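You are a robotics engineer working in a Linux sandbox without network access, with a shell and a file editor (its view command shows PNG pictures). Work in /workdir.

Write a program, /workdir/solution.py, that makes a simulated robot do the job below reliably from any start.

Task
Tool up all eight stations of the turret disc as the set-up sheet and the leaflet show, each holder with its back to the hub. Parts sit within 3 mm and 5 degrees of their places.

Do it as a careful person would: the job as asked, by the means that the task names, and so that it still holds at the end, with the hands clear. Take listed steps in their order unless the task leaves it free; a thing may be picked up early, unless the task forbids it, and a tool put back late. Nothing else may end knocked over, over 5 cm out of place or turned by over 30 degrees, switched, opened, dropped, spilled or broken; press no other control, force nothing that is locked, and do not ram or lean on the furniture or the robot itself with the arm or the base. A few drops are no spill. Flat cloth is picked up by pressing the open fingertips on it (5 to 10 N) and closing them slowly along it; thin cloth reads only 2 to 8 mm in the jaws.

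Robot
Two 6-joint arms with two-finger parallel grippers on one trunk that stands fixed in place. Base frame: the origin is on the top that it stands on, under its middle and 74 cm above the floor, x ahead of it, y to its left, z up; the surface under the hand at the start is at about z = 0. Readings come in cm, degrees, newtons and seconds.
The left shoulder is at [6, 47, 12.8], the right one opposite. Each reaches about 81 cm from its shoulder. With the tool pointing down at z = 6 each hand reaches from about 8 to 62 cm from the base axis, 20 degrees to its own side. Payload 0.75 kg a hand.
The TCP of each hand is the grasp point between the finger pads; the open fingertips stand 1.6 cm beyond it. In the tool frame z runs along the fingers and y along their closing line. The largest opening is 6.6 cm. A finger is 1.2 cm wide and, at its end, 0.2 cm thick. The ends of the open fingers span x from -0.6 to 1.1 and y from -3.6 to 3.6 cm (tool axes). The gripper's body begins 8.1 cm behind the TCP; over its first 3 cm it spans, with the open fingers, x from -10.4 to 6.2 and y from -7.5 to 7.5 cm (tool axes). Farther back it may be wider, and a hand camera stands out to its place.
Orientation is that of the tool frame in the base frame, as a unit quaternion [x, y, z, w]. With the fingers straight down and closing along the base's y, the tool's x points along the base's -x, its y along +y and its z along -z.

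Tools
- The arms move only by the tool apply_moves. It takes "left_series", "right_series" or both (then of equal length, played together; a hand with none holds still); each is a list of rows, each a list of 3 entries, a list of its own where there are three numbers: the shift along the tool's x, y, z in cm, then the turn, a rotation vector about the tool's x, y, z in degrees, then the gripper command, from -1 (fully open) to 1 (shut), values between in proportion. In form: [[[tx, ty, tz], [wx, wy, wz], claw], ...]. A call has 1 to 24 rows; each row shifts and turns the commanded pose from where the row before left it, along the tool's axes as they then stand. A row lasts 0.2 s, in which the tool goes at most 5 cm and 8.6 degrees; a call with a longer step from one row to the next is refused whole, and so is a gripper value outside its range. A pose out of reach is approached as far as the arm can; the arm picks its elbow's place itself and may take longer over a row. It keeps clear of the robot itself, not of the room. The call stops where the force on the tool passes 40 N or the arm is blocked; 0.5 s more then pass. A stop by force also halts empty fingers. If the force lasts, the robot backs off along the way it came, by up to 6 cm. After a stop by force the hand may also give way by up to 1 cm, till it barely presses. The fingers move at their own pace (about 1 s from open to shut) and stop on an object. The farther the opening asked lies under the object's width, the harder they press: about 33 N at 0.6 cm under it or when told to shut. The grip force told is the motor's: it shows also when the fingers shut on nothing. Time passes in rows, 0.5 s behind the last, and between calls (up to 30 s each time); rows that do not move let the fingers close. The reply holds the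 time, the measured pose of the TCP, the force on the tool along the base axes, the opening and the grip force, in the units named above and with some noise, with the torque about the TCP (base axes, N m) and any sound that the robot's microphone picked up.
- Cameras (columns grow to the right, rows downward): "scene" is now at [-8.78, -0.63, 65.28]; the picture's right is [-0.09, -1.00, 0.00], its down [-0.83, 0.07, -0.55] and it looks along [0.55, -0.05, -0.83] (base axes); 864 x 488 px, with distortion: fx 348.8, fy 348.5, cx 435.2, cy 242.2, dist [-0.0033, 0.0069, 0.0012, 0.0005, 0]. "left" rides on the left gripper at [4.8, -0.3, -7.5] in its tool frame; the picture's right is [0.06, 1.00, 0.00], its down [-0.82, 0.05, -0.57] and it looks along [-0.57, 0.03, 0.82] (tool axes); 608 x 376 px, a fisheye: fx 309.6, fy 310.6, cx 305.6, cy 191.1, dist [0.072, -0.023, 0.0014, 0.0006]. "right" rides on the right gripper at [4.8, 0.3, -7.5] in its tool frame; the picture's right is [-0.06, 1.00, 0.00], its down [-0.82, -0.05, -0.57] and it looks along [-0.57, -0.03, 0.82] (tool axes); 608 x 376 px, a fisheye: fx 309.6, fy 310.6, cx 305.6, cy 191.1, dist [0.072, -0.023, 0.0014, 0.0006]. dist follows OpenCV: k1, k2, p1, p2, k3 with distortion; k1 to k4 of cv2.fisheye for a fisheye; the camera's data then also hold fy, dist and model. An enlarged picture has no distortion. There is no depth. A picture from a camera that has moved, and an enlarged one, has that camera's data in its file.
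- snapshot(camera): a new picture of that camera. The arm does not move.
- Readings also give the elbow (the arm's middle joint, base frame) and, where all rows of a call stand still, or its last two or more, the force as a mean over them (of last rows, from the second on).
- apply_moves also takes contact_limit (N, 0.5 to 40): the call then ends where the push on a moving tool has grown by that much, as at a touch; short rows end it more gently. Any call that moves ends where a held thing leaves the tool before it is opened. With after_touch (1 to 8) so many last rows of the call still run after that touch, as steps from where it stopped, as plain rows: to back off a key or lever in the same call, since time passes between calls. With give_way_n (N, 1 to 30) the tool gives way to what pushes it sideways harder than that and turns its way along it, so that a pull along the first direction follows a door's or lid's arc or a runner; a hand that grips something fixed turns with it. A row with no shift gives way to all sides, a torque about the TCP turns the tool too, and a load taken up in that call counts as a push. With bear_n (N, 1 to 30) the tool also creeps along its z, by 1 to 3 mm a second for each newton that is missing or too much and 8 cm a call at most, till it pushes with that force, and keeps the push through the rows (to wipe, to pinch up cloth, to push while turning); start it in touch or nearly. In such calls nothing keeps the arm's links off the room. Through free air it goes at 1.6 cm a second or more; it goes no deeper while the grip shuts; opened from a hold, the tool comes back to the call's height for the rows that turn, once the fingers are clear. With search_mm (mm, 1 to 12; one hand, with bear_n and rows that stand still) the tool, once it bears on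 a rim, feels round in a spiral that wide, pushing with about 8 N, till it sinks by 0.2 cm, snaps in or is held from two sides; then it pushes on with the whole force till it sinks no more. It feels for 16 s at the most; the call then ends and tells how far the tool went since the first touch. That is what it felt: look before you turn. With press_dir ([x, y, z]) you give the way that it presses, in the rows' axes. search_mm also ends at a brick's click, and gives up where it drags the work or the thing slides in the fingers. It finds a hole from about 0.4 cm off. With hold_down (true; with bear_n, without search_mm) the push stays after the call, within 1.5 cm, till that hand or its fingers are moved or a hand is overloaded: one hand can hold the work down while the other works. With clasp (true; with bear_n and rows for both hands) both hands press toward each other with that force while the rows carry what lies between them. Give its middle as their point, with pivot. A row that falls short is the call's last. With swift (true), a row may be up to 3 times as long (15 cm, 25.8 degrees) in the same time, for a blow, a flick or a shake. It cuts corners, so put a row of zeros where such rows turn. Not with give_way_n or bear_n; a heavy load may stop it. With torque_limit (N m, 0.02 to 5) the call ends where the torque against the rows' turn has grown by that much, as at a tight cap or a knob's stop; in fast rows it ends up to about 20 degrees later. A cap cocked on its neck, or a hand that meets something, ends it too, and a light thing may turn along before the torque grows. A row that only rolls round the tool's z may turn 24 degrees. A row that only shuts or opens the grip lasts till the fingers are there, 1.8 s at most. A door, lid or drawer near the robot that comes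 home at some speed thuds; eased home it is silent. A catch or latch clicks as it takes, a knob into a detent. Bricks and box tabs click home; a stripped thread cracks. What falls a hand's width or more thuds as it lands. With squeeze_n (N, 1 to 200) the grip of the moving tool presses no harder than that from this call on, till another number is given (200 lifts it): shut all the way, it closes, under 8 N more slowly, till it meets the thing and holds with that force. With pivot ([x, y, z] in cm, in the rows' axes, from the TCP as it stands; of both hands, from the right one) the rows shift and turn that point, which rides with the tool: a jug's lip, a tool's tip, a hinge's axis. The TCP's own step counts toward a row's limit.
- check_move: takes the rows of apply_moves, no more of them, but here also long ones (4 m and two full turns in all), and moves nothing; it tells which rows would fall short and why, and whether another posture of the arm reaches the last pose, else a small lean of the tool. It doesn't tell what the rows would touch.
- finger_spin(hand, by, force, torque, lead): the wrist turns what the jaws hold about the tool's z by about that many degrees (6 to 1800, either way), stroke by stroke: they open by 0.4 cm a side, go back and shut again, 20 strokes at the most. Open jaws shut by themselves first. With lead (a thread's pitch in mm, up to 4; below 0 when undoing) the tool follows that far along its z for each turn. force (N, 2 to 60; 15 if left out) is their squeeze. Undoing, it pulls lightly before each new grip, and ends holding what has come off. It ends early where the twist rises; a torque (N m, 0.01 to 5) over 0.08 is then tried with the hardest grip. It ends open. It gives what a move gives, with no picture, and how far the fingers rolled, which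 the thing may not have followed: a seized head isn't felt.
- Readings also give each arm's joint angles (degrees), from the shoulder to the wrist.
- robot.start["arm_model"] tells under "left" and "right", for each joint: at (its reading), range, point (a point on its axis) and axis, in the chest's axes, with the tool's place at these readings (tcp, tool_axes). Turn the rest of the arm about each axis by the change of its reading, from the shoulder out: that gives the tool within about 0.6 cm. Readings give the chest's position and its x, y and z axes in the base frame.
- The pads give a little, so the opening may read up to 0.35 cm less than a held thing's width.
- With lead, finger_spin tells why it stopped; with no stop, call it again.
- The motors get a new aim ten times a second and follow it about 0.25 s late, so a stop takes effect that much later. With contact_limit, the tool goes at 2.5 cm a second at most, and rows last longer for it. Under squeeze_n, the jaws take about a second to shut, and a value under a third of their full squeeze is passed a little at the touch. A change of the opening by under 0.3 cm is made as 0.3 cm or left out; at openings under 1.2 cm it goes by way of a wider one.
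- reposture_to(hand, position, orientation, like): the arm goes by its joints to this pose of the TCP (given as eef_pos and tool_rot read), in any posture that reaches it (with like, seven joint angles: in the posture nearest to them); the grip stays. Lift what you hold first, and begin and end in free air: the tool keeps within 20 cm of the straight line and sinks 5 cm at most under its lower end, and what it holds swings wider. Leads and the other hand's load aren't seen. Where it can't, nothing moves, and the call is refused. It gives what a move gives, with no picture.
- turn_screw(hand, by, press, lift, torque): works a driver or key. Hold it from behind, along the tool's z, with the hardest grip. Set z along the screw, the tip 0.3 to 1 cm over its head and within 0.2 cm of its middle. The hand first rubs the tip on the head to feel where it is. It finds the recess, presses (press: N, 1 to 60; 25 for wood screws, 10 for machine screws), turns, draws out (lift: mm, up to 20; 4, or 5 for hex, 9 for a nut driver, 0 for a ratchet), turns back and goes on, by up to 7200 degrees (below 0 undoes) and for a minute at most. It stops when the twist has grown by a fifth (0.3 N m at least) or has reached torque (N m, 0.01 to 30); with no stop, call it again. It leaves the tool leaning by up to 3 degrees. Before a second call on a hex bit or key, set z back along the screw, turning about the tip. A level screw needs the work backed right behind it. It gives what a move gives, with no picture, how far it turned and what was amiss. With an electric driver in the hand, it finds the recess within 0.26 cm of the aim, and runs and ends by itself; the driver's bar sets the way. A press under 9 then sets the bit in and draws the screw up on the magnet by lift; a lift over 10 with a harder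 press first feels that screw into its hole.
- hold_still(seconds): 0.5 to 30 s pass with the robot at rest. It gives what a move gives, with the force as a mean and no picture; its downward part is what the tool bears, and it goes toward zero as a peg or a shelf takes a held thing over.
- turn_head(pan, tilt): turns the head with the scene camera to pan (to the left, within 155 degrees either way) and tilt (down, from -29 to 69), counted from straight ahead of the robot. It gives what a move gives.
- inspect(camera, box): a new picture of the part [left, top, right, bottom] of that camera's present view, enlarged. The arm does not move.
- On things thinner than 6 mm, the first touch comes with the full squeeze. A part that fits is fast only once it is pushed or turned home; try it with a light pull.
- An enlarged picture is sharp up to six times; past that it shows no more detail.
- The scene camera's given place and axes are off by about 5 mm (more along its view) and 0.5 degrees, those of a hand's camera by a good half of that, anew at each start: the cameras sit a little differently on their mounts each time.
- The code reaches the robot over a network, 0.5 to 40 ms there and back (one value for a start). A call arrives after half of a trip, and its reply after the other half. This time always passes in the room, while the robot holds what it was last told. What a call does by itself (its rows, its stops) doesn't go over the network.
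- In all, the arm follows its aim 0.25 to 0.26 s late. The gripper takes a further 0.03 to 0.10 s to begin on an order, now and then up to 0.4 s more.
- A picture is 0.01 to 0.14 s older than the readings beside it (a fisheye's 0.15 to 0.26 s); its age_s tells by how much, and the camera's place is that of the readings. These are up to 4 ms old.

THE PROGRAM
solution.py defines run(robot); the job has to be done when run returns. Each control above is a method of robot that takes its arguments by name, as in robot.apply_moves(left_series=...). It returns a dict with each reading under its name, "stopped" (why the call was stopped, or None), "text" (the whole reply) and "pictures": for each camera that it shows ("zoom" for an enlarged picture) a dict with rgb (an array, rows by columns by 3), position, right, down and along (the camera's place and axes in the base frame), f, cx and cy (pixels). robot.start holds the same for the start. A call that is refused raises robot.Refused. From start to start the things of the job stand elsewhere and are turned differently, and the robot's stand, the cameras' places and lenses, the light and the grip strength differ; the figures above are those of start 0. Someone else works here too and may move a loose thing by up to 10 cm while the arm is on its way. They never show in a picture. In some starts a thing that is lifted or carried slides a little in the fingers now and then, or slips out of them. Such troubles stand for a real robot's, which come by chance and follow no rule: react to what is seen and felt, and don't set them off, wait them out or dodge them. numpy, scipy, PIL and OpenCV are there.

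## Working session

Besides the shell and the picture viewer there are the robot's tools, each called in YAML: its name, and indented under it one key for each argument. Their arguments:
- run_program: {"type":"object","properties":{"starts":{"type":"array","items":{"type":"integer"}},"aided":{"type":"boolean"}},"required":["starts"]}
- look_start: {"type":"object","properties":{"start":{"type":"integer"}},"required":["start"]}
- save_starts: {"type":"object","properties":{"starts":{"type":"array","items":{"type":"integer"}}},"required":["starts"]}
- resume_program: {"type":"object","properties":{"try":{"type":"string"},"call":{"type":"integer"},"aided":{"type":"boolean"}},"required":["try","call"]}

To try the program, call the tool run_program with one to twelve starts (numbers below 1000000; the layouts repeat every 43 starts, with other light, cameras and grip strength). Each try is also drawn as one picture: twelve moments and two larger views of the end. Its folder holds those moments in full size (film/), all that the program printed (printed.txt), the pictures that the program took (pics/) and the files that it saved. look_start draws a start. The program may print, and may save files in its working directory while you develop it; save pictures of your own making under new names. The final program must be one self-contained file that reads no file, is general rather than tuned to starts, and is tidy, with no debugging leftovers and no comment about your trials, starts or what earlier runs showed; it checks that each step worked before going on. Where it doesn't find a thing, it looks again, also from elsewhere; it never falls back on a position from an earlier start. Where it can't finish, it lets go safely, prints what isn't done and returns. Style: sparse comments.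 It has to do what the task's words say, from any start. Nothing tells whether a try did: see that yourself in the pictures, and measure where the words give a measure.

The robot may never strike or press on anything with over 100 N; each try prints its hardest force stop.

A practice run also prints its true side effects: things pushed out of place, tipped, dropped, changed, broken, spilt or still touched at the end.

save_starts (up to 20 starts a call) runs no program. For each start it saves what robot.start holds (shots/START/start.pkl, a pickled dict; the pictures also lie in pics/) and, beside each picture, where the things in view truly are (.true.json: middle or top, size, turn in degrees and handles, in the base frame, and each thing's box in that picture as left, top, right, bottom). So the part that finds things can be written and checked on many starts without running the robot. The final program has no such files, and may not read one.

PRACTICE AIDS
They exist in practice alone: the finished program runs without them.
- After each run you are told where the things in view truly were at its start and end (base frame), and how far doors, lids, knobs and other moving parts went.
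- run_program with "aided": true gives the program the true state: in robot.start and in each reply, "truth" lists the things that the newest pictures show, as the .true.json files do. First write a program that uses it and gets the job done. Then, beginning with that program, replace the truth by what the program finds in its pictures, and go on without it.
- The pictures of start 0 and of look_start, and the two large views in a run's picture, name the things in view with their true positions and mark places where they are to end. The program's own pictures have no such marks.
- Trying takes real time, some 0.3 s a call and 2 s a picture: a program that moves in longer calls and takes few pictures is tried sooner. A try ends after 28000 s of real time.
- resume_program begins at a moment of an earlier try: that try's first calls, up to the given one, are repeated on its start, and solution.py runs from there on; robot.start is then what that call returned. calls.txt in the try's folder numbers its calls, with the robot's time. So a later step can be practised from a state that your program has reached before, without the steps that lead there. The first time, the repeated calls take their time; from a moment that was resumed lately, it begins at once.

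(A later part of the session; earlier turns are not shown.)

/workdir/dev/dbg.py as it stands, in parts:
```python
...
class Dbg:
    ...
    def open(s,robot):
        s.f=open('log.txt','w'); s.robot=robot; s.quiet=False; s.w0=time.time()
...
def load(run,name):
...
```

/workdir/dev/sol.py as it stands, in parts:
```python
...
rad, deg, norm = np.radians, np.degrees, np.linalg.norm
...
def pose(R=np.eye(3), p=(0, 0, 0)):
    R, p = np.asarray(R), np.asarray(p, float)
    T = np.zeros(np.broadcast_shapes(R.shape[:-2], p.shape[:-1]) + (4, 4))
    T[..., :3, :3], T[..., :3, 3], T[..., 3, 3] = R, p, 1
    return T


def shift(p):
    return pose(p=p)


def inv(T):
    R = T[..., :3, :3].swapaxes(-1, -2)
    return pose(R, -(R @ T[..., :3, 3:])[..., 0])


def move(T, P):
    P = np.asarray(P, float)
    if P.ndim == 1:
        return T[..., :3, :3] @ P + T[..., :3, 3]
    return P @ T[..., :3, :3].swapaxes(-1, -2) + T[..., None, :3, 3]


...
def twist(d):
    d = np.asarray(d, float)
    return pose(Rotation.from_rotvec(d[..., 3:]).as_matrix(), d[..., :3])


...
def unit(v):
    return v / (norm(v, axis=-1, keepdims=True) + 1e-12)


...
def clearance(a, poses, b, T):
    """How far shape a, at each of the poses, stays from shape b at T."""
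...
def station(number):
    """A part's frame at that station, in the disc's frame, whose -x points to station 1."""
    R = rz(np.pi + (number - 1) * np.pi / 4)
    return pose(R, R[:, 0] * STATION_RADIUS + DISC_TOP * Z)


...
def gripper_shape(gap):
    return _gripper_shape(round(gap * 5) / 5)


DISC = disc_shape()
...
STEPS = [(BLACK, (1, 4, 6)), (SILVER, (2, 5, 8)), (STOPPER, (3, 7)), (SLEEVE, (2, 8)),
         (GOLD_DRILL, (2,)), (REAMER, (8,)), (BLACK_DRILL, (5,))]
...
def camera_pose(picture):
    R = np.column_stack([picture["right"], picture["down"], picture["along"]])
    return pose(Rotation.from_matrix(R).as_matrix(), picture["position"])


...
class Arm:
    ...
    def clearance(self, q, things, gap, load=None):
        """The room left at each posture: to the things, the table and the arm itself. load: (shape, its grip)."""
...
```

```bash
cd /workdir; ls runs/039_start209/pics runs/039_start209/film; python3 - <<'E'
import cv2,glob,numpy as np
d='/workdir/runs/039_start209/'
fs=sorted(glob.glob(d+'pics/*.png'))
print(fs[-6:])
sc=cv2.imread([f for f in fs if 'scene' in f][-1]); r=cv2.imread([f for f in fs if 'right' in f][-1]); l=cv2.imread([f for f in fs if 'left' in f][-1])
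g=lambda im:(255*(im/255.)**0.6).astype(np.uint8)
a=cv2.resize(g(sc[80:330,260:620]),None,fx=2.4,fy=2.4,interpolation=cv2.INTER_CUBIC)
b=cv2.resize(g(r),None,fx=1.2,fy=1.2)
out=np.zeros((600,a.shape[1]+b.shape[1],3),np.uint8); out[:a.shape[0],:a.shape[1]]=a; out[:b.shape[0],a.shape[1]:]=b
cv2.imwrite('/workdir/tmp/o.png',out)
E
grep -n "def gripper_shape" -B6 -A32 src/b_models.py; cat src/g_planner.py
```

```text
runs/039_start209/film:
00_0s.png
01_32s.png
02_63s.png
03_90s.png
04_115s.png
05_148s.png
06_229s.png
07_288s.png
08_356s.png
09_441s.png
10_582s.png
11_661s.png

runs/039_start209/pics:
553_left.json
553_left.png
554_right.json
554_right.png
555_scene.json
555_scene.png
['/workdir/runs/039_start209/pics/553_left.png', '/workdir/runs/039_start209/pics/554_right.png', '/workdir/runs/039_start209/pics/555_scene.png']
74-    for bounds in ((-3.6, 3.6, -7.9, 7.9, -11.6, -7.8), (2.5, 6.6, -1.6, 1.6, -9.9, -6.9),
75-                   (-10.9, -2, -2.9, 2.9, -15.4, -9.1), (-3.7, 3.7, -3.7, 3.7, -22, -11.3)):
76-        s.box(*bounds, edges=False)
77-    return s.done()
78-
79-
80:def gripper_shape(gap):
81-    return _gripper_shape(round(gap * 5) / 5)
82-
83-
84-DISC = disc_shape()
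85-HOLDER_RACK = rack_shape(10.5, 9.5, HOLDER_HOLES)
86-TOOL_RACK = rack_shape(6.5, 12, TOOL_HOLES)
87-STAND = stand_shape()
88-HEAD_POST = post_shape((6, 0, 3), (3.5, 3, 60))
89-ARM_BASE = post_shape((11.3, 0, 2), (7.2, 2, 16))
90-WALL = block(-40, 90, -10, 10, 0, 80)
91-LINK = block(-1, 31, -3.5, 3.5, -3.5, 3.5)
92-
93-
94-# ---------------------------------------------------------------- the parts
95-# A part's frame lies on its axis where it sits on its seat, with z up and x to its front.
96-
97-def black_holder_shape():
98-    s = Shape()
99-    s.box(-1.78, 2.58, -1.78, 1.78, 0.02, 2.98)
100-    s.box(2.58, 5.22, -0.585, 0.585, 1.13, 2.32)
101-    s.loft(*(np.array([[4.45, 0, z], [5.05, 0.49, z], [5.83, 0, z], [5.05, -0.49, z]]) for z in (2.32, 2.66)))
102-    s.drum(0.8, -2.86, 0)
103-    for x in (-0.435, 1.374):
104-        s.ring(np.array([x, 0, 3.16]), 0.43)
105-    return s.done()
106-
107-
108-BORE_X, BORE_Z, BORE_DEPTH = 0.3, 3.6, 3.1
109-SET_SCREWS = np.array([[2.73, 0, 1.34], [2.73, 0, 2.63]])
110-
111-
112-def silver_holder_shape():


# ---------------------------------------------------------------- choosing grasps

HOVER = 1.5  # of a shank's end over its hole
TIGHT = 0.12  # the least room for a hand at a part
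PASSING_COST, PARKING_COST, NO_PLAN = 3.0, 4.0, 100.0
SKEWS = [pose(rx(rad(a)) @ rz(rad(b))) for a in (0, -14, 14) for b in (0, -18, 18)]

# A part at T in the arm's grip, which is that one of its kind's grasps. The hand comes with that opening, and
# turned from the grip by the skew: the closing jaws then square the part up.
Hold = collections.namedtuple("Hold", "cost arm number grip width T opening skew", defaults=(None, None, SKEWS[0]))
Meeting = collections.namedtuple("Meeting", "q hold")
# From the first hold the part goes to the meeting, if there is one, or else into one of the goal's places.
Plan = collections.namedtuple("Plan", "cost first meeting goal")


def strain(arm, q, weight):
    """The cost of postures: near a limit, a stretched elbow, a straight wrist, a hard-worked shoulder; inf for NaN."""
    spare = np.minimum(q - arm.limits[:, 0], arm.limits[:, 1] - q).min(-1)
    effort = (gravity(q) + gravity(q, 0, 0, 1.45 * weight, HAND))[..., 1]
    cost = (((rad(55) - q[..., 2]).clip(0) / rad(25)) ** 2 + ((rad(32) - q[..., 4]).clip(0) / rad(20)) ** 2
            + ((rad(5) - spare).clip(0) / rad(4)) ** 2 + 0.6 * (effort - 11.5).clip(0) ** 2
            + 8 * (effort - 13).clip(0) ** 2)
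    for failed in arm.failed:
        cost = cost + 4 * (np.abs(q - failed).max(-1) < rad(6))
    return np.where((spare > rad(0.7)) & (effort < 14), cost, np.inf)


def access(arm, kind, poses, grasps, things, way_out, spares, tight=TIGHT):
    """The cost of each grasp on a part at each of the poses, from free air and back; and the opening to use."""
    tools = poses[:, None] @ grasps.grips
    lean = np.arccos(-tools[..., 2, 2].clip(-1, 1))
    costs, openings = np.full(lean.shape, np.inf), np.zeros(lean.shape)
    i, j = np.nonzero((lean < rad(80)) & np.isfinite(grasps.costs))
    tools, widths, weight = tools[i, j], grasps.widths[j], kind.weight
    q, back, out = (arm.solve(T) for T in (tools, tools @ kind.backed(grasps.grips)[j], shift(way_out) @ tools))
    sight = np.arccos(unit(tools[:, :3, :3] @ arm.mount[:3, 3])[:, 2])
    cost = (grasps.costs[j] + strain(arm, q, weight) + 0.3 * (strain(arm, back, 0) + strain(arm, out, weight))
            + 0.5 * (lean[i, j] / rad(45)) ** 2 + 0.3 * (sight / rad(60)) ** 2)
    smooth = np.isfinite(cost) & (np.maximum(np.abs(back - q), np.abs(out - q)).max(-1) < 0.6)
    for width, spare in itertools.product(set(widths), spares):
        k = np.nonzero(smooth & (widths == width) & (costs[i, j] > cost + 0.6))[0]
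        room = np.full(len(k), FAR)
        for goal, share, gap in ((q, 0, width + spare), (back, 0.4, width + spare), (back, 1, width + spare),
                                 (out, 0.4, width), (out, 1, width)):
            if len(k):
                room = np.minimum(room, arm.clearance(q[k] + share * (goal - q)[k], things, gap))
                k, room = k[room > tight], room[room > tight]
        total = cost[k] + 2.5 * (0.9 - room).clip(0) + 15 * (0.25 - room).clip(0) + 0.7 * (spares[0] - spare)
        better = total < costs[i[k], j[k]]
        k = k[better]
        costs[i[k], j[k]], openings[i[k], j[k]] = total[better], width + spare
    return costs, openings


@functools.lru_cache(None)
def skewed_grasps(kind):
    """The grasps with the hand turned by each skew but the first; inf where the open fingers would meet the part."""
    grips, widths, costs = kind.grasps
    found = []
    for skew in SKEWS[1:]:
        room = np.zeros(len(grips))
        for width in set(widths):
            alike = widths == width
            room[alike] = clearance(gripper_shape(width + WIDE), grips[alike] @ skew, kind.shape, pose())
        found.append(Grasps(grips @ skew, widths, np.where(room > 0.2, costs + 2.5, np.inf)))
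    return found


def blindness(arm, kind, grips):
    """The cost of grips from which the hand's camera sees a round part end-on, or the hole under a part not at all."""
    seen = inv(grips @ arm.mount)
    ray = unit(move(seen, -(kind.depth + HOVER) * Z))
    end_on = rad(26) - np.arccos(np.abs((ray * seen[:, :3, 2]).sum(1)))
    aside = np.abs(np.arctan2(ray[:, 1], ray[:, 2])) - rad(27)
    cost = (kind.is_round + kind.is_drill) * (end_on.clip(0) / rad(14)) ** 2 + (aside.clip(0) / rad(8)) ** 2
    return cost.clip(0, 6)


class Goal:
    """Places into which a part may be put, and what each grasp costs there. station: None away from the disc."""

    def __init__(self, cell, part, places, station=None):
        self.cell, self.part, self.station = cell, part, station
        self.poses = (np.reshape(places, (-1, 1, 4, 4)) @ part.kind.spins).reshape(-1, 4, 4)
        self.onward = np.zeros(len(self.poses))

    def costs(self):
        return {arm: self.access(arm, self.poses, self.part.kind.grasps) for arm in self.cell.arms}

    def access(self, arm, poses, grasps, tight=TIGHT):
        kind, things = self.part.kind, self.cell.obstacles(arm, [self.part], alone=True)
        way_out = (kind.depth + HOVER) * Z
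        costs, _ = access(arm, kind, shift(0.25 * Z) @ poses, grasps, things, way_out, (NARROW,), tight)
        return costs + blindness(arm, kind, grasps.grips)

    def as_held(self, arm, poses):
        return self.access(arm, poses, Grasps(arm.grip[None], np.array([arm.width]), np.zeros(1)), 0.05)[:, 0]

    def to_go(self):
        return {arm: (costs + self.onward[:, None]).min(0, initial=np.inf) for arm, costs in self.costs.items()}

    def best_for(self, arm):
        """The cost and the pose of the best place for the part as that arm holds it."""
        costs = self.as_held(arm, self.poses) + self.onward
        return (costs.min(), self.poses[costs.argmin()]) if len(costs) else (np.inf, None)

    def leading_to(self, goal):
        """Counts these places as stops on the way to the other goal."""
        to_go, spins = goal.to_go(), len(self.part.kind.spins)
        onward = np.min([(costs + to_go[arm]).min(1) for arm, costs in self.costs.items()], 0)
        self.onward = PARKING_COST + onward.reshape(-1, spins).min(1).repeat(spins)
        return self


class Planner:
    def __init__(self, cell):
        self.cell = cell

    def way_out(self, part):
        """Straight up, unless something hangs over the part."""
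        things = self.cell.scene([part])
        ways = [Z] + [unit(Z + slope * rz(rad(a))[:, 0]) for slope in (0.5, 1.2, 3) for a in range(0, 360, 30)]
        poses = shift(np.array(ways)[:, None] * np.linspace(0, LIFT, 8)[:, None]) @ part.T
        room = np.min([clearance(part.shape, poses.reshape(-1, 4, 4), t.shape, t.T) for t in things], 0).reshape(-1, 8)
        if room[0, 0] < -0.7:
            return LIFT * Z
        margin = (room[:, 1:].min(1) - min(0.25, room[0, 0] - 0.1)).clip(None, 0)
        return LIFT * ways[margin.argmax()]

    def picks(self, part, also=()):
        """The holds that can be had on the part, the cheapest first; skewed ones too, where none is easy."""
        if part.arm:
            return [Hold(0, part.arm, None, part.arm.grip, part.arm.width)]
        kind, poses, way_out = part.kind, part.T @ part.kind.spins, self.way_out(part)

        def holds_with(grasps, skew, spares):
            for arm in self.cell.arms:
                things = self.cell.obstacles(arm, [part], alone=True) + list(also)
                costs, openings = access(arm, kind, poses, grasps, things, way_out, spares)
                for j, (i, grip, width) in enumerate(zip(costs.argmin(0), kind.grasps.grips, grasps.widths)):
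                    if costs[i, j] < np.inf:
                        yield Hold(costs[i, j], arm, j, grip, width, poses[i], openings[i, j], skew)

        holds = list(holds_with(kind.grasps, SKEWS[0], (WIDE, NARROW)))
        if not any(hold.cost < 4.5 for hold in holds):
            for grasps, skew in zip(skewed_grasps(kind), SKEWS[1:]):
                holds += holds_with(grasps, skew, (WIDE,))
        return sorted(holds, key=lambda hold: hold.cost)[:150]

    def hemmed_in(self, part):
        """Whether the holders that are yet to go in before this part would keep the hands from it."""
        disc, kinds = self.cell.fixed["disc"].T, [kind for kind, _ in STEPS]
        coming = [Thing(kind.shape, disc @ station(number)) for kind, numbers in STEPS[:2] for number in numbers
                  if not self.cell.stacks[number] and kinds.index(kind) <= kinds.index(part.kind)]
        if not any(norm(thing.T[:3, 3] - part.centre) < 15 for thing in coming):
            return False
        now, later = (min([hold.cost for hold in self.picks(part, also)], default=NO_PLAN) for also in ([], coming))
        return later > now + 3

    def parking(self, part):
        """The racks' free holes that take the part."""
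        others = [p for p in self.cell.parts if p is not part and p.T is not None and not p.arm]
        yaws = range(0, 360, 360 if part.kind.is_round else 30)
        places = np.array([pose(rz(rad(yaw)), hole) for hole in self.cell.holes(part.kind) for yaw in yaws])
        room = np.min([clearance(part.shape, places, p.shape, p.T) for p in others], 0)
        return Goal(self.cell, part, places[room > 0.8])

    def bare_spot(self, arm):
        """Where the hand, pointing down, can lay its load on the table however that hangs; and a pose over that."""
        reach = norm(move(inv(arm.grip), arm.load.shape.skin), axis=1).max()
        spots = grid(15, 48, 3) + self.cell.table_area()[0] + 1.9 * Z
        room = np.min([t.distance(spots, 20) for t in self.cell.scene()], 0)
        low = pose(rz(rad(np.arange(0, 360, 45)))[:, None] @ ry(np.pi), spots)
        high = shift((max(reach, 2 * arm.load.shape.radius) + 0.5) * Z) @ low
        q = arm.solve(low)
        cost = (strain(arm, q, 7) + strain(arm, arm.solve(high), 7) + (reach + 4 - room).clip(0)
                + q[..., 0] ** 2 + 0.1 * np.abs(q[..., 5] - arm.q[5]))
        i = np.unravel_index(np.nanargmin(cost), cost.shape)
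        return low[i], high[i]

    @staticmethod
    def partners(kind, grip, width, wanted):
        """The wanted grasps that another hand can take beside this one: their numbers, grips and room."""
        found = []
        for other in set(kind.grasps.widths[wanted]):
            numbers = np.nonzero(wanted & (kind.grasps.widths == other))[0]
            grips = (kind.spins[::2, None] @ kind.grasps.grips[numbers]).reshape(-1, 4, 4)
            numbers = np.tile(numbers, len(kind.spins[::2]))
            room = np.where(grips[:, :3, 2] @ grip[:3, 2] < 0.5, FAR, 0)
            for back in (0, 2):
                for coming, going, gap, own_gap in ((back, 0, other + MEDIUM, width), (0, back, other, width + NARROW)):
                    ok = room > 0.35
                    room[ok] = np.minimum(room[ok], clearance(gripper_shape(gap), grips[ok] @ shift(-coming * Z),
                                                              gripper_shape(own_gap), grip @ shift(-going * Z)))
            found += [entry for entry in zip(numbers, grips, room) if entry[2] > 0.35]
        return found

    @functools.lru_cache(None)
    def meeting_places(self, arm):
        rng, count = self.cell.rng, 12000
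        places = rng.uniform([12, -16, 11], [38, 16, 26], (count, 3))
        tools = pose(Rotation.from_quat(rng.normal(size=(count, 4))).as_matrix(), places)
        q = arm.solve(tools)
        over_disc = (15 - norm(places[:, :2] - self.cell.fixed["disc"].T[:2, 3], axis=1)).clip(0, 5)
        cost = strain(arm, q, 7) + 0.06 * (places[:, 2] - 11) + 0.08 * over_disc
        q, cost = q[cost < 2], cost[cost < 2]
        free = arm.clearance(q, self.cell.obstacles(arm, alone=True), 4.0) > ROOM
        return q[free], cost[free]

    def offers(self, kind, hold):
        """Postures in which the hold's arm may offer the part, the part's poses there, and the costs.

        Its weight is not to turn the part in the fingers, there or on the way.
        """
        arm = hold.arm
        q, cost = self.meeting_places(arm)
        start = arm.q if hold.T is None else arm.solve(hold.T @ hold.grip @ hold.skew)
        tools = arm.tool(start + np.linspace(0, 1, 5)[:, None, None] * (q - start))
        torque = kind.weight / 100 * np.abs(np.cross(move(inv(hold.grip), kind.balance), tools[..., 2, :3])[..., 1])
        excess = (torque[-1] - 0.06).clip(0) + (torque.max(0) - torque[0].clip(0.06)).clip(0)
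        return q, tools[-1] @ inv(hold.grip), cost + (30 if kind.is_by_shank(hold.width) else 10) * excess

    def meeting(self, kind, hold, offers, number, grip):
        """The best of the offers for the other arm to take the part with that grip."""
        giver, taker, width = hold.arm, self.cell.other(hold.arm), kind.grasps.widths[number]
        q, parts, cost = offers
        at, back = taker.solve(parts @ grip), taker.solve(parts @ grip @ kind.backed(grip))
        cost = cost + strain(taker, at, 7) + 0.3 * strain(taker, back, 0)
        cost = np.where(np.abs(at - back).max(1) < 0.5, cost, np.inf)
        for i in np.argsort(cost)[:12]:
            if cost[i] > 4:
                break
            away = giver.solve(giver.tool(q[i]) @ kind.backed(hold.grip))
            if not np.abs(away - q[i]).max() < 0.5:
                continue
            rooms = (giver.clearance(np.array([q[i], away]), self.cell.obstacles(giver, alone=True), hold.width,
                                     (kind.shape, hold.grip)),
                     taker.clearance(np.array([at[i], back[i]]),
                                     self.cell.obstacles(taker, alone=True) + giver.bodies(q[i])[1:], width + MEDIUM))
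            if np.min(rooms) > ROOM:
                return Meeting(q[i], Hold(cost[i], taker, number, grip, width, parts[i], width + MEDIUM))
        return None

    def by_passing(self, kind, holds, to_go, best):
        """The best plan, or a cheaper one whose second step passes the part to the other hand."""
        for hold in holds:
            rest = hold.cost + PASSING_COST + to_go[self.cell.other(hold.arm)]
            options = [(rest[number] + 2 * max(0, 1 - room), number, grip) for number, grip, room
                       in self.partners(kind, hold.grip, hold.width, rest < best.cost - 0.6)]
            offers = options and self.offers(kind, hold)
            for cost, number, grip in sorted(options, key=lambda option: option[0])[:8]:
                meeting = self.meeting(kind, hold, offers, number, grip) if cost < best.cost - 0.6 else None
                if meeting and cost + meeting.hold.cost < best.cost:
                    best = Plan(cost + meeting.hold.cost, hold, meeting, None)
        return best

    def by_passing_twice(self, kind, holds, to_go, best):
        before = {}
        for arm, costs in to_go.items():
            least = before[self.cell.other(arm)] = np.full(len(costs), np.inf)
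            for last in np.argsort(costs)[:6]:
                cost = costs[last] + PASSING_COST + 1 + kind.grasps.costs
                grip, width = kind.grasps.grips[last], kind.grasps.widths[last]
                for number, _, room in self.partners(kind, grip, width, cost < least):
                    least[number] = min(least[number], cost[number] + 2 * max(0, 1 - room))
        return self.by_passing(kind, holds[:20], before, best)

    def toward(self, part, holds, goal, best):
        to_go = goal.to_go()
        for hold in holds:
            cost = goal.best_for(hold.arm)[0] if part.arm else hold.cost + to_go[hold.arm][hold.number]
            if cost < best.cost:
                best = Plan(cost, hold, None, goal)
        return self.by_passing(part.kind, holds, to_go, best)

    def plan(self, part, holds, goal):
        """How to get the part from one of the holds to the goal: directly, from hand to hand, or by way of a rack."""
        best = self.toward(part, holds, goal, Plan(NO_PLAN, None, None, None))
        if holds and best.cost > 3 * PASSING_COST:
            best = self.by_passing_twice(part.kind, holds, goal.to_go(), best)
        if holds and best.cost > 3 * PARKING_COST and goal.station:
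            best = self.toward(part, holds, self.parking(part).leading_to(goal), best)
        return best

    def choose(self, parts, seats):
        """The part and the station to deal with first, in the cheapest allotment of the parts to the seats."""
        holds = {part: self.picks(part) for part in parts}
        goals = {number: Goal(self.cell, parts[0], seat, number) for number, seat in seats.items()}
        costs = {(part, number): self.plan(part, holds[part], goals[number]).cost for part in parts for number in seats}
        dbg("  costs", list(seats), [[round(float(costs[p, n]), 1) for n in seats] for p in parts])
        pairs = min((list(zip(parts, numbers)) for numbers in itertools.permutations(seats, len(parts))),
                    key=lambda pairs: sum(map(costs.get, pairs)))
        return min(pairs, key=lambda pair: (not pair[0].arm, costs[pair]))
```

View /workdir/tmp/o.png

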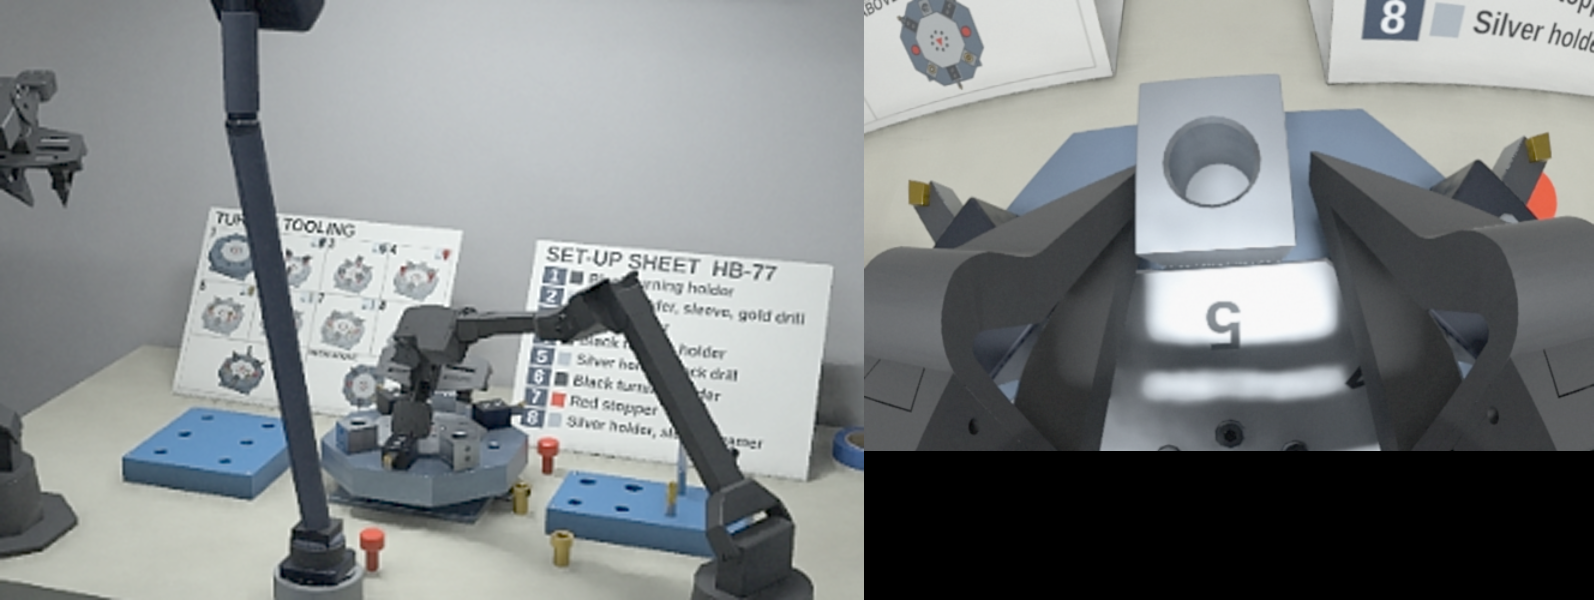

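```bash
cd /workdir; sed -n 1,78p src/b_models.py; cat src/d_vision.py
```

```text
# ---------------------------------------------------------------- the work place

DISC_TOP, HUB_TOP, RACK_TOP, STATION_RADIUS = 7.0, 7.86, 3.59, 9.41
TRIANGLE = np.array([[-1.58, 0, HUB_TOP + 0.02], [0.78, 1.18, HUB_TOP + 0.02], [0.78, -1.18, HUB_TOP + 0.02]])
HOLDER_HOLES = [(x, y, 0.95) for x in (-7, 0, 7) for y in (-4, 5.5)]
TOOL_HOLES = [(-3.5, 9, 0.97), (-3.5, 3, 0.97), (3.5, 9, 1.17), (3.5, 3, 1.17)]
DRILL_HOLES = [(-3.5, -3, 0.75), (3.5, -3, 0.75), (3.5, -9, 1.15)]


def station(number):
    """A part's frame at that station, in the disc's frame, whose -x points to station 1."""
    R = rz(np.pi + (number - 1) * np.pi / 4)
    return pose(R, R[:, 0] * STATION_RADIUS + DISC_TOP * Z)


def disc_shape():
    s = Shape(0.6, 1.0)
    for apothem, z0, z1 in ((12.78, 2.95, DISC_TOP), (7.465, DISC_TOP, HUB_TOP)):
        s.loft(*(polygon(apothem / np.cos(np.pi / 8), 8, z) for z in (z0, z1)))
    s.box(-9.93, 9.93, -9.93, 9.93, 0, 1.0)
    s.box(-3, 3, -12.7, 12.7, 0, 2.95, edges=False)
    s.step = 0.4
    for k in range(8):
        s.ring(station(k)[:3, 3], 0.96)
        s.ring(station(k)[:3, 0] * 2.6 + 7.93 * Z, 0.45)
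    return s.done()


def rack_shape(half_x, half_y, holes):
    s = Shape(0.6, 1.0)
    s.box(-half_x, half_x, -half_y, half_y, 0, RACK_TOP)
    s.step = 0.3
    for x, y, radius in holes:
        s.ring(np.array([x, y, RACK_TOP]), radius)
    return s.done()


def stand_shape():
    s = Shape(1.0, 2.0)
    foot, ridge = rectangle(-9.65, 9.65, -21, 21, 0), rectangle(-0.1, 0.1, -21, 21, 26.5)
    s.loft(foot, ridge, edges=False)
    s.loop(np.array([foot[0], foot[3], ridge[3], ridge[0]]))
    return s.done()


def post_shape(*tiers):
    s = Shape(skin_step=2.5)
    for radius, z0, z1 in tiers:
        s.loft(polygon(radius, 8, z0), polygon(radius, 8, z1), edges=False)
    return s.done()


def add_fingers(s, gap, recess=0.0):
    sections = [(1.6, -0.58, 0.58, 0.22), (-1, -1.4, 1.4, 1.3), (-3.2, -2.1, 2.2, 2.2), (-5.3, -2.7, 3, 2.6),
                (-8.1, -2.3, 2.3, 2.9)]
    for side in (1, -1):
        s.loft(*(rectangle(x0, x1, side * (gap / 2 + recess * max(0, -z - 1)), side * (gap / 2 + t), z)
                 for z, x0, x1, t in sections), edges=False)
    return s


@functools.lru_cache(None)
def fingers_shape(gap):
    """The fingers as they hide things: behind the pads their inner faces draw back."""
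    return add_fingers(Shape(skin_step=3), gap, 0.2).done()


@functools.lru_cache(None)
def _gripper_shape(gap):
    s = add_fingers(Shape(skin_step=0.9), gap)
    s.skin_step = 1.6
    for bounds in ((-3.6, 3.6, -7.9, 7.9, -11.6, -7.8), (2.5, 6.6, -1.6, 1.6, -9.9, -6.9),
                   (-10.9, -2, -2.9, 2.9, -15.4, -9.1), (-3.7, 3.7, -3.7, 3.7, -22, -11.3)):
        s.box(*bounds, edges=False)
    return s.done()



# ---------------------------------------------------------------- pictures

class View:
    """A hand camera's undistorted picture, with the place it was taken from."""

    def __init__(self, picture, arm, distance):
        self.rgb, self.f, self.centre = picture["rgb"], picture["f"], np.array([picture["cx"], picture["cy"]])
        self.size = np.array(self.rgb.shape[1::-1])
        self.arm, self.q, self.gap, self.others = arm, arm.q, arm.gap, []
        self.grain = max(1, self.f / distance / 15)  # tolerances in pixels grow by this in close views
        self.place()
        dbg.view(self, picture)

    def place(self):
        self.T = self.arm.camera(self.q)
        self.own = self.arm.bodies(self.q, self.gap)
        self.own[0] = Thing(fingers_shape(round(self.gap * 10) / 10), self.own[0].T)

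    def log(self):
        return cv2.GaussianBlur(4000 * np.log(self.rgb + np.float32(25)), (0, 0), 0.8).astype(np.uint16)

    def edge_maps(self):
        """For eight directions, at a smaller size: how surely an edge across that direction lies nearby."""
        k = 0.5 / self.grain
        small = cv2.resize(self.log.astype(np.float32) / 100, None, fx=k, fy=k, interpolation=cv2.INTER_AREA)
        gx, gy = cv2.Sobel(small, -1, 1, 0) / 8, cv2.Sobel(small, -1, 0, 1) / 8
        xx, xy, yy = (gx * gx).mean(2), (gx * gy).mean(2), (gy * gy).mean(2)
        size, angle = np.sqrt(xx + yy), np.arctan2(2 * xy, xx - yy)
        strength = size ** 2 / (size ** 2 + 1.5 ** 2)
        maps = [strength * np.cos(angle - k * np.pi / 4).clip(0) ** 2 for k in range(8)]
        return np.array([255 * cv2.GaussianBlur(cv2.dilate(m, np.ones((3, 3))), (0, 0), 1) for m in maps], np.uint8)

    def tones(self):
        """Each pixel's redness, blueness and brightness."""
        r, g, b = np.log(cv2.GaussianBlur(self.rgb.astype(np.float32), (0, 0), 1) + 6).transpose(2, 0, 1)
        return np.dstack([r - g, b - g, (r + g + b) / 3])

    def hues(self):
        red, blue, light = (self.tones() - self.arm.table_tone).transpose(2, 0, 1)
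        cool = blue - red / 2
        tests = {RED: (red > 0.3) & (red > -1.2 * blue), BRASS: blue < -0.22,
                 BLUE: (cool > 0.35) & (light > -1), STEEL: (cool > 0.06) | (light < -1.5)}
        return np.select(list(tests.values()), list(tests), TABLE).astype(np.uint8)

    def pixels(self, P):
        return P[..., :2] / np.maximum(P[..., 2:], 0.5) * self.f + self.centre

    def project(self, P):
        return self.pixels(move(inv(self.T), P))

    def visible(self, P, things=()):
        u, eye = self.project(P), self.T[:3, 3]
        seen = ((u > 3) & (u < self.size - 4)).all(1)
        if not seen.any():
            return seen
        mid = P[seen].mean(0)
        ray, spread = mid - eye, norm(P[seen] - mid, axis=1).max()
        for thing, grow in [(t, 0.2) for t in self.own + self.others] + [(t, -0.02) for t in things]:
            c = move(thing.T, thing.shape.mid) - eye
            if norm(c - np.clip(c @ ray / (ray @ ray), 0, 1) * ray) < thing.shape.radius + spread + 0.3:
                back = inv(thing.T)
                seen[seen] = ~thing.shape.hides(move(back, eye), move(back, P[seen]), grow)
        return seen

    def edges(self, shape, T, things=()):
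        """The shape's visible edge points, their pixels and their normals in the picture."""
        eye = move(inv(T), self.T[:3, 3])
        rows = shape.edges(eye)
        rows = rows[~shape.hides(eye, rows[:, 6:])]
        rows = rows[self.visible(move(T, rows[:, :3]), things)]
        u = self.project(move(T, rows[:, :3]))
        t = unit(self.project(move(T, rows[:, :3] + 0.01 * rows[:, 3:6])) - u)
        n = np.c_[-t[:, 1], t[:, 0]]
        if len(u) > 1:
            # Two edges that nearly coincide would both claim the same line in the picture: the nearer one stays.
            away = norm(rows[:, :3] - eye, axis=1)
            spacing = self.f * shape.step / away.mean()
            i, j = cKDTree(u).query_pairs(0.6 * spacing + 3, output_type="ndarray").T
            double = ((np.abs((t[i] * t[j]).sum(1)) > 0.95) & (np.abs(((u[i] - u[j]) * n[i]).sum(1)) < 2 + self.grain)
                      & (norm(rows[i, :3] - rows[j, :3], axis=1) > 2.5 * shape.step))
            single = np.ones(len(u), bool)
            single[np.where(away[i] > away[j], i, j)[double]] = False
            rows, u, n = rows[single], u[single], n[single]
        return rows[:, :3], u, n

    def sample(self, image, P):
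        u = self.project(P).round().astype(int).clip(0, self.size - 1)
        return image[u[..., 1], u[..., 0]]

    def scan(self, shape, T, offsets, things=(), most=160):
        """The summed edge evidence for the shape at T and each offset, and the number of points behind it."""
        P, _, n = self.edges(shape, T, things)
        count = len(P)
        if count < 8:
            return np.zeros(len(offsets)), 0
        keep = np.linspace(0, count - 1, min(count, most)).astype(int)
        maps, back = self.edge_maps, inv(self.T)
        layer = np.round(np.arctan2(n[keep, 1], n[keep, 0]) * 8 / np.pi).astype(int) % 8
        P = move(back @ T, P[keep]).T.astype(np.float32)[:, None]
        x, y, z = P + (back[:3, :3] @ offsets.T).astype(np.float32)[..., None]
        f, cx, cy = np.float32(np.r_[self.f, self.centre + 0.5] * 0.5 / self.grain)
        scale = f / np.maximum(z, 0.5)
        col = (x * scale + cx).astype(np.int32).clip(0, maps.shape[2] - 1)
        row = (y * scale + cy).astype(np.int32).clip(0, maps.shape[1] - 1)
        return maps[layer, row, col].mean(1) * count / 255, count

    def probe(self, u, n, reach):
        """The offset of the likeliest edge along each normal, and its weight."""
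        steps = np.arange(-reach - 2, reach + 3)
        t = np.c_[n[:, 1], -n[:, 0]]
        profile = 0
        for k in (-1.5, 0, 1.5):
            at = ((u + k * t)[:, None] + n[:, None] * steps[:, None]).astype(np.float32)
            profile = profile + cv2.remap(self.log, at, None, cv2.INTER_LINEAR, borderMode=cv2.BORDER_REPLICATE) / 300
        slope = norm(profile[:, 2:] - profile[:, :-2], axis=2) / 2
        a, b, c = slope[:, :-2], slope[:, 1:-1], slope[:, 2:]
        weight = np.where((b > a) & (b >= c) & (b > 1), b / (b + 3), 0)
        best = np.arange(len(u)), (weight * np.exp(-0.5 * (steps[2:-2] / (0.6 * reach)) ** 2)).argmax(1)
        between = 0.5 * (a - c)[best] / np.minimum((a - 2 * b + c)[best], -1e-6)
        return steps[2:-2][best[1]] + between * (weight[best] > 0), weight[best]


class Fit:
    """A shape's pose refined on the edges in the views.

    It starts from T, which is trusted to within the spread: three shifts and three turns in the frame.
    """

    def __init__(self, views, shape, T, spread, things=(), frame=None, reaches=(12, 8, 5, 3)):
        frame = shift(move(T, shape.mid)) if frame is None else frame
        base, prior, d = inv(frame) @ T, np.diag(1 / np.square(spread)), np.zeros(6)
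        self.T, self.score, self.count, self.worth, self.information = T, 0.0, 0, 0.0, 0 * prior
        for reach in reaches:
            found = []
            for view in views:
                P, u, n = view.edges(shape, frame @ twist(d) @ base, things)
                if len(P) >= 8:
                    slack = view.grain ** 0.6
                    offset, weight = view.probe(u, n, round(reach * slack))
                    found.append((view, move(base, P), n / slack, ((u * n).sum(1) + offset) / slack, weight))
            if not found:
                return
            for step in range(3):
                scale, terms, D = max(0.7, reach / (2.5 + step)), [], twist(d)
                for view, P, n, goal, weight in found:
                    A, P = inv(view.T) @ frame, P @ D[:3, :3].T
                    C = move(A, P + d[:3])
                    slope = np.c_[n, -(n * C[:, :2]).sum(1) / C[:, 2]] / C[:, 2:] * view.f @ A[:3, :3]
                    terms.append(np.c_[slope, np.cross(P, slope), goal - (view.pixels(C) * n).sum(1), weight])
                terms = np.vstack(terms)
                J, miss, weight = terms[:, :6], terms[:, 6], terms[:, 7]
                w = 0.25 * weight / (1 + (miss / scale) ** 2) ** 2 / max(1, scale) ** 2
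                self.information = J.T @ (J * w[:, None])
                d = d + np.linalg.solve(self.information + prior, J.T @ (w * miss) - prior @ d)
        self.T, self.count = frame @ twist(d) @ base, len(miss)
        self.score = float((weight * np.exp(-0.5 * (miss / 1.2) ** 2)).mean())
        self.worth = self.count * shape.step * (self.score - 0.2)


def grid(span_x, span_y, step):
    x, y = (step * np.arange(-round(span / step), round(span / step) + 1) for span in (span_x, span_y))
    return np.array([[a, b, 0] for a in x for b in y])


def search(views, shape, poses, offsets, things=(), chance=0.3):
    """Each pose at its best offset, the best first, with its evidence beyond what chance would give."""
    found = []
    for T in poses:
        total = np.zeros(len(offsets))
        for view in views:
            evidence, count = view.scan(shape, T, offsets, things)
            total += evidence - chance * count
        found.append((total.max() * shape.step, shift(offsets[total.argmax()]) @ T))
    return sorted(found, key=lambda item: -item[0])


def refit(view, shape, T, guesses, offsets, spread, things, frame=None):
    """The best fit from T, the guesses and the offsets; the farther from T, the better it has to be."""
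    def merit(fit):
        return fit.worth * (1 - 0.2 * min(1, apart(shape, fit.T, T) / 0.45) ** 2)

    fits = [Fit([view], shape, T, np.divide(spread, 5), things, frame, (7, 5, 3))]
    fits += [Fit([view], shape, start, spread, things, frame)
             for _, start in [(0, T)] + search([view], shape, guesses, offsets, things)[:5]]
    return max(fits, key=merit)
```

```bash
cd /workdir; sed -n 110,265p src/b_models.py; cat runs/039_start209/pics/554_right.json; echo; cat runs/039_start209/pics/555_scene.json
```

```text
def silver_holder_shape():
    s = Shape()
    s.box(-1.79, 2.59, -1.79, 1.79, 0.01, BORE_Z)
    s.drum(0.8, -2.86, 0)
    s.ring(np.array([BORE_X, 0, BORE_Z]), 1.15)
    s.bore(np.array([BORE_X, 0, BORE_Z]), 1.03, BORE_DEPTH)
    for centre in SET_SCREWS:
        s.ring(centre, 0.35, axis=0)
    return s.done()


def stopper_shape():
    s = Shape()
    s.drum(1.5, 0.05, 1.65)
    s.ring(1.8 * Z, 1.3)
    s.drum(0.8, -2.86, 0.05)
    return s.done()


SLEEVE_TOP = 1.2


def sleeve_shape():
    s = Shape(0.2)
    s.drum(1.35, 0.02, SLEEVE_TOP)
    s.drum(0.99, -2.5, 0.02)
    s.ring(SLEEVE_TOP * Z, 0.74)
    s.ring(SLEEVE_TOP * Z, 0.626, sunk=0.13)
    return s.done()


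def drill_shape(radius, depth, shank, flutes, length):
    """shank, flutes and length tell how far from the tail each of them ends."""
    s = Shape(0.12)
    s.cone(radius, radius, -depth, shank - depth)
    s.cone(0.95 * radius, 0.95 * radius, shank - depth, flutes - depth)
    s.cone(0.95 * radius, 0.02, flutes - depth, length - depth)
    for height, share in ((0.05, 0.98), (shank, 1), (flutes, 0.95)):
        s.ring((height - depth) * Z, share * radius)
    s.step = 0.3
    return s.done()


TABLE, BLUE, STEEL, RED, BRASS = range(5)
UPRIGHT, OVERTURNED, ON_SIDES = np.eye(3), rx(np.pi), [rx(np.pi / 2), rx(-np.pi / 2)]
Pinch = collections.namedtuple("Pinch", "centre axis width backs cost")
Grasps = collections.namedtuple("Grasps", "grips widths costs")
WIDE, MEDIUM, NARROW = 1.7, 1.2, 0.9  # by how much the jaws open beyond the part
APPROACH, LIFT = 4.5, 4.6


class Kind:
    """A kind of part.

    rests: the ways in which it can lie on a level top. mouth: where it takes the next part.
    pinches: where the fingers may close on it, with the TCP short of that centre by one of the backs.
    """

    def __init__(self, name, shape, hue, weight, rests, pinches, is_round=True, is_drill=False, mouth=None):
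        self.name, self.shape, self.hue, self.weight = name, shape, hue, weight
        self.pinches, self.mouth = pinches, mouth
        self.is_round, self.is_drill, self.depth = is_round, is_drill, -shape.skin[:, 2].min()
        self.shank = min(shape.cones, key=lambda cone: cone[2])[0]
        self.balance = shape.mid if is_round else np.array([0.5, 0, 1.3])
        self.least_score = 0.3 if is_drill else 0.38
        self.spins = pose(rz(rad(np.arange(0, 360, 15 if is_round else 360))))
        self.lookalikes = [pose()]
        self.rests = []
        for R in rests:
            yaws = [0] if is_round and abs(R[2, 2]) > 0.99 else range(0, 360, 10)
            foot = [*(R @ shape.mid)[:2], (shape.skin @ R[2]).min()]
            self.rests += [pose(rz(rad(yaw))) @ pose(R, -np.array(foot)) for yaw in yaws]

    def is_by_shank(self, width):
        return not self.is_round and 1.3 < width < 1.9

    def stroke(self, grips):
        """How far behind each grip the hand is clear of the part."""
        P = move(inv(grips), self.shape.skin)
        return np.maximum(APPROACH, 2.3 - np.where(np.abs(P[..., 0]) < 1.5, P[..., 2], 0).min(-1))

    def backed(self, grips):
        """The step back from each grip by its stroke."""
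        return shift(-self.stroke(grips)[..., None] * Z)

    def grasps(self):
        """The tool's poses in the part's frame."""
        found = []
        for centre, axis, width, backs, cost in self.pinches:
            first = -Z if abs(axis[2]) < 0.5 else X
            angles = rad(np.arange(0, 181 if self.is_round else 360, 15))
            for back, y in itertools.product(backs, (axis, -axis)):
                z = np.outer(np.cos(angles), first) + np.outer(np.sin(angles), np.cross(axis, first))
                grips = pose(np.stack([np.cross(y, z), 0 * z + y, z], -1), centre - back * z)
                for spare, room in ((0.3, 0.03), (NARROW, 0.22), (WIDE, 0.22)):
                    grips = grips[clearance(gripper_shape(width + spare), grips, self.shape, pose()) > room]
                found += [(grip, width, cost + 0.8 * (back - backs[0])) for grip in grips]
        return Grasps(*map(np.array, zip(*found)))


def drill(name, radius, depth, shank, flutes, length, hue, weight):
    heights = np.arange(depth + 1.9 if radius < 1 else 5.8, flutes - 0.3, 1.1)
    pinches = [Pinch((h - depth) * Z, X, 2 * radius, (0.3, 1.15), 0.15 * (h - 6)) for h in heights]
    pinches += [Pinch((h - depth) * Z, X, 2 * radius, (0.3, 1.15), 0.5) for h in (1.3, 3.5)]
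    shape = drill_shape(radius, depth, shank, flutes, length)
    return Kind(name, shape, hue, weight, [UPRIGHT, ry(np.pi / 2)], pinches, is_drill=True)


SHANK = [Pinch(-1.75 * Z, rz(rad(a))[:, 0], 1.6, (0.4, 0.9), 4) for a in (0, 20, 45, 70, 90, 110, 135, 160)]
BLACK = Kind("black holder", black_holder_shape(), STEEL, 4.3,
             [UPRIGHT, OVERTURNED, *ON_SIDES, ry(rad(42)), ry(-np.pi / 2)],
             [Pinch((0.3, 0, 1.55), Y, 3.56, (0.5, 1.3, 2.1), 0), Pinch((2, 0, 1.55), Z, 3.05, (0.5, 1.2), 0.5),
              Pinch((-1.45, 0, 1.55), Z, 3.05, (0.8, 1.4), 1.5), Pinch((0.4, 0, 1.55), Z, 3.05, (2.75,), 2),
              Pinch((3.8, 0, 1.72), Y, 1.17, (0.4, 0.9), 1.2), Pinch((3.7, 0, 1.72), Z, 1.19, (0.7, 1.1), 1.5),
              Pinch((0.4, 0, 1.2), X, 4.36, (2.5,), 2), Pinch((0.4, 0, 0.2), X, 4.36, (0.8, 1.5), 2), *SHANK],
             is_round=False)
SILVER = Kind("silver holder", silver_holder_shape(), STEEL, 4.0,
              [UPRIGHT, OVERTURNED, *ON_SIDES, ry(np.pi / 2), ry(-np.pi / 2)],
              [Pinch((0.3, 0, 1.7), Y, 3.58, (0.5, 1.3, 2.1), 0), Pinch((0.45, 0, 2), X, 4.48, (0.6, 1.2, 2), 0.6),
               Pinch((2, 0, 1.8), Z, 3.6, (0.5, 1.2), 0.5), *SHANK],
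              is_round=False, mouth=shift([BORE_X, 0, BORE_Z]))
BLACK.lookalikes += [pose(OVERTURNED, 3.1 * Z)]
SILVER.lookalikes += [flat(0.8, 0, np.pi), pose(OVERTURNED, BORE_Z * Z)]
STOPPER = Kind("red stopper", stopper_shape(), RED, 0.5, [UPRIGHT, OVERTURNED, ry(rad(86))],
               [Pinch(1.05 * Z, X, 3.0, (0.45, 0.75, 1.1), 0), Pinch(-1.75 * Z, X, 1.6, (0.4, 0.9), 0.8)])
SLEEVE = Kind("brass sleeve", sleeve_shape(), BRASS, 0.9, [UPRIGHT, OVERTURNED, ry(rad(84))],
              [Pinch(0.75 * Z, X, 2.7, (0.6, 0.95, 1.2), 0), Pinch(-1.5 * Z, X, 1.98, (0.4, 0.9), 0.5)],
              mouth=shift(SLEEVE_TOP * Z))
GOLD_DRILL = drill("gold drill", 0.6, 4.2, 4.85, 7.35, 7.8, BRASS, 0.7)
REAMER = drill("reamer", 0.6, 4.2, 6.55, 11.42, 11.5, STEEL, 1.0)
BLACK_DRILL = drill("black drill", 1.0, 3.0, 4.0, 9.85, 10.5, STEEL, 2.4)

# The set-up sheet's stations, in the order of the leaflet's steps.
STEPS = [(BLACK, (1, 4, 6)), (SILVER, (2, 5, 8)), (STOPPER, (3, 7)), (SLEEVE, (2, 8)),
         (GOLD_DRILL, (2,)), (REAMER, (8,)), (BLACK_DRILL, (5,))]


class Part(Thing):
    """T is None while its place is unknown; arm is set while it is held, and station once it is seated."""

    def __init__(self, kind, T=None):
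        super().__init__(kind.shape, T)
        self.kind, self.arm, self.station, self.stowed = kind, None, None, False
        self.last_seen, self.losses = np.zeros(3), 0

    def lose(self):
        """Forgets its place. Lost again and again without having been in a hand, it may never have been there."""
        self.losses += 1
        self.last_seen, self.T = self.centre * (self.losses % 2), None

    @property
    def centre(self):
        return move(self.T, self.shape.mid)
{"position": [43.97, -1.44, 18.08], "right": [-0.0914, -0.9941, -0.0586], "down": [-0.9826, 0.0995, -0.1569], "along": [0.1618, 0.0432, -0.9859], "f": 309.6, "cx": 305.6, "cy": 191.1, "fy": 310.6, "dist": [0.072, -0.023, 0.0014, 0.0006], "model": "fisheye", "age_s": 0.246}
{"position": [-145.54, -61.64, 82.19], "right": [0.3293, -0.9442, 0.0], "down": [-0.3111, -0.1085, -0.9442], "along": [0.8915, 0.3109, -0.3294], "f": 650.2, "cx": 435.2, "cy": 242.2, "fy": 649.6, "dist": [-0.0033, 0.0069, 0.0012, 0.0005, 0], "model": "radial", "age_s": 0.018}
```

```bash
cd /workdir; cat > tmp/p209.py <<'E'
import sys,json; sys.path.insert(0,'/workdir/dev')
import numpy as np, cv2
from sol import *
from scipy.optimize import least_squares
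j=json.load(open('runs/039_start209/pics/554_right.json'))
K=np.array([[j['f'],0,j['cx']],[0,j['fy'],j['cy']],[0,0,1]]); D=np.array(j['dist'])
pts=[((49.0,1.79,10.6),(1140,83)),((49.0,-1.79,10.6),(1279,74)),((44.62,-1.79,10.6),(1294,244)),((44.62,1.79,10.6),(1135,254)),
((49.78,5.29,7),(1073,133)),((49.78,-5.29,7),(1363,110)),((47.78,10.78,9.66),(909,182)),((47.78,-10.78,9.66),(1549,134))]
P=np.array([p for p,_ in pts]); U=(np.array([u for _,u in pts])-[864,0])/1.2
C0=camera_pose(j)
def proj(C,P):
    p=move(inv(C),P); a=np.arctan2(np.hypot(p[:,0],p[:,1]),p[:,2]); b=a*(1+sum(D[i]*a**(2*i+2) for i in range(4)))
    return unit(p[:,:2])*b[:,None]*[j['f'],j['fy']]+[j['cx'],j['cy']]
r=least_squares(lambda d:(proj(C0@twist(d),P)-U).ravel(),np.zeros(6))
print(r.fun.round(1), r.x[:3].round(2), deg(r.x[3:]).round(1))
Tn=pose(Rotation.from_quat([0.926,-0.026,0.377,0.002]).as_matrix(),[45.87,-1.16,9.4])
T=C0@twist(r.x)@inv(inv(Tn)@C0)
print(T.round(2),'lean',deg(np.arccos(-T[2,2])))
disc=shift([37,0,0])
g=gripper_shape(4.43)
for b in (-1.5,-0.75,0,1,2,3):
  Tb=T@shift(-b*Z)
  print(b,Tb[:3,3].round(1),'disc',clearance(g,Tb[None],DISC,disc).round(2),[ (n,float(clearance(g,Tb[None],k.shape,disc@station(n)).round(2))) for k,ns in STEPS[:2] for n in ns])
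E
python3 tmp/p209.py
```

```text
[-1.4  1.9 -1.5 -0.6  1.3  0.8  0.3  0.7  2.2  0.1  1.3  0.7 -1.1 -2.9 -1.1 -1.7] [-0.73  0.5  -0.62] [ 2.1  0.2 -2.1]
[[ 0.69 -0.02  0.72 45.66]
 [-0.01 -1.   -0.01 -0.45]
 [ 0.72 -0.   -0.69 10.04]
 [ 0.    0.    0.    1.  ]] lean 46.41706149699886
-1.5 [46.7 -0.5  9. ] disc [-0.4] [(1, 0.35), (4, -0.51), (6, 0.24), (2, 1.0), (5, -0.08), (8, 1.38)]
-0.75 [46.2 -0.5  9.5] disc [0.03] [(1, 0.35), (4, -0.23), (6, 0.51), (2, 0.72), (5, -0.07), (8, 1.07)]
0 [45.7 -0.5 10. ] disc [0.55] [(1, 0.35), (4, 0.06), (6, 0.66), (2, 1.0), (5, -0.06), (8, 1.34)]
1 [44.9 -0.4 10.7] disc [1.07] [(1, 0.35), (4, 0.32), (6, 0.91), (2, 0.81), (5, -0.05), (8, 1.05)]
2 [44.2 -0.4 11.4] disc [1.5] [(1, 0.35), (4, 0.56), (6, 1.23), (2, 0.87), (5, -0.04), (8, 1.16)]
3 [43.5 -0.4 12.1] disc [1.9] [(1, 0.36), (4, 0.88), (6, 1.54), (2, 1.0), (5, 0.21), (8, 1.31)]/workdir/tmp/p209.py:23: DeprecationWarning: Conversion of an array with ndim > 0 to a scalar is deprecated, and will error in future. Ensure you extract a single element from your array before performing this operation. (Deprecated NumPy 1.25.)
  print(b,Tb[:3,3].round(1),'disc',clearance(g,Tb[None],DISC,disc).round(2),[ (n,float(clearance(g,Tb[None],k.shape,disc@station(n)).round(2))) for k,ns in STEPS[:2] for n in ns])
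```

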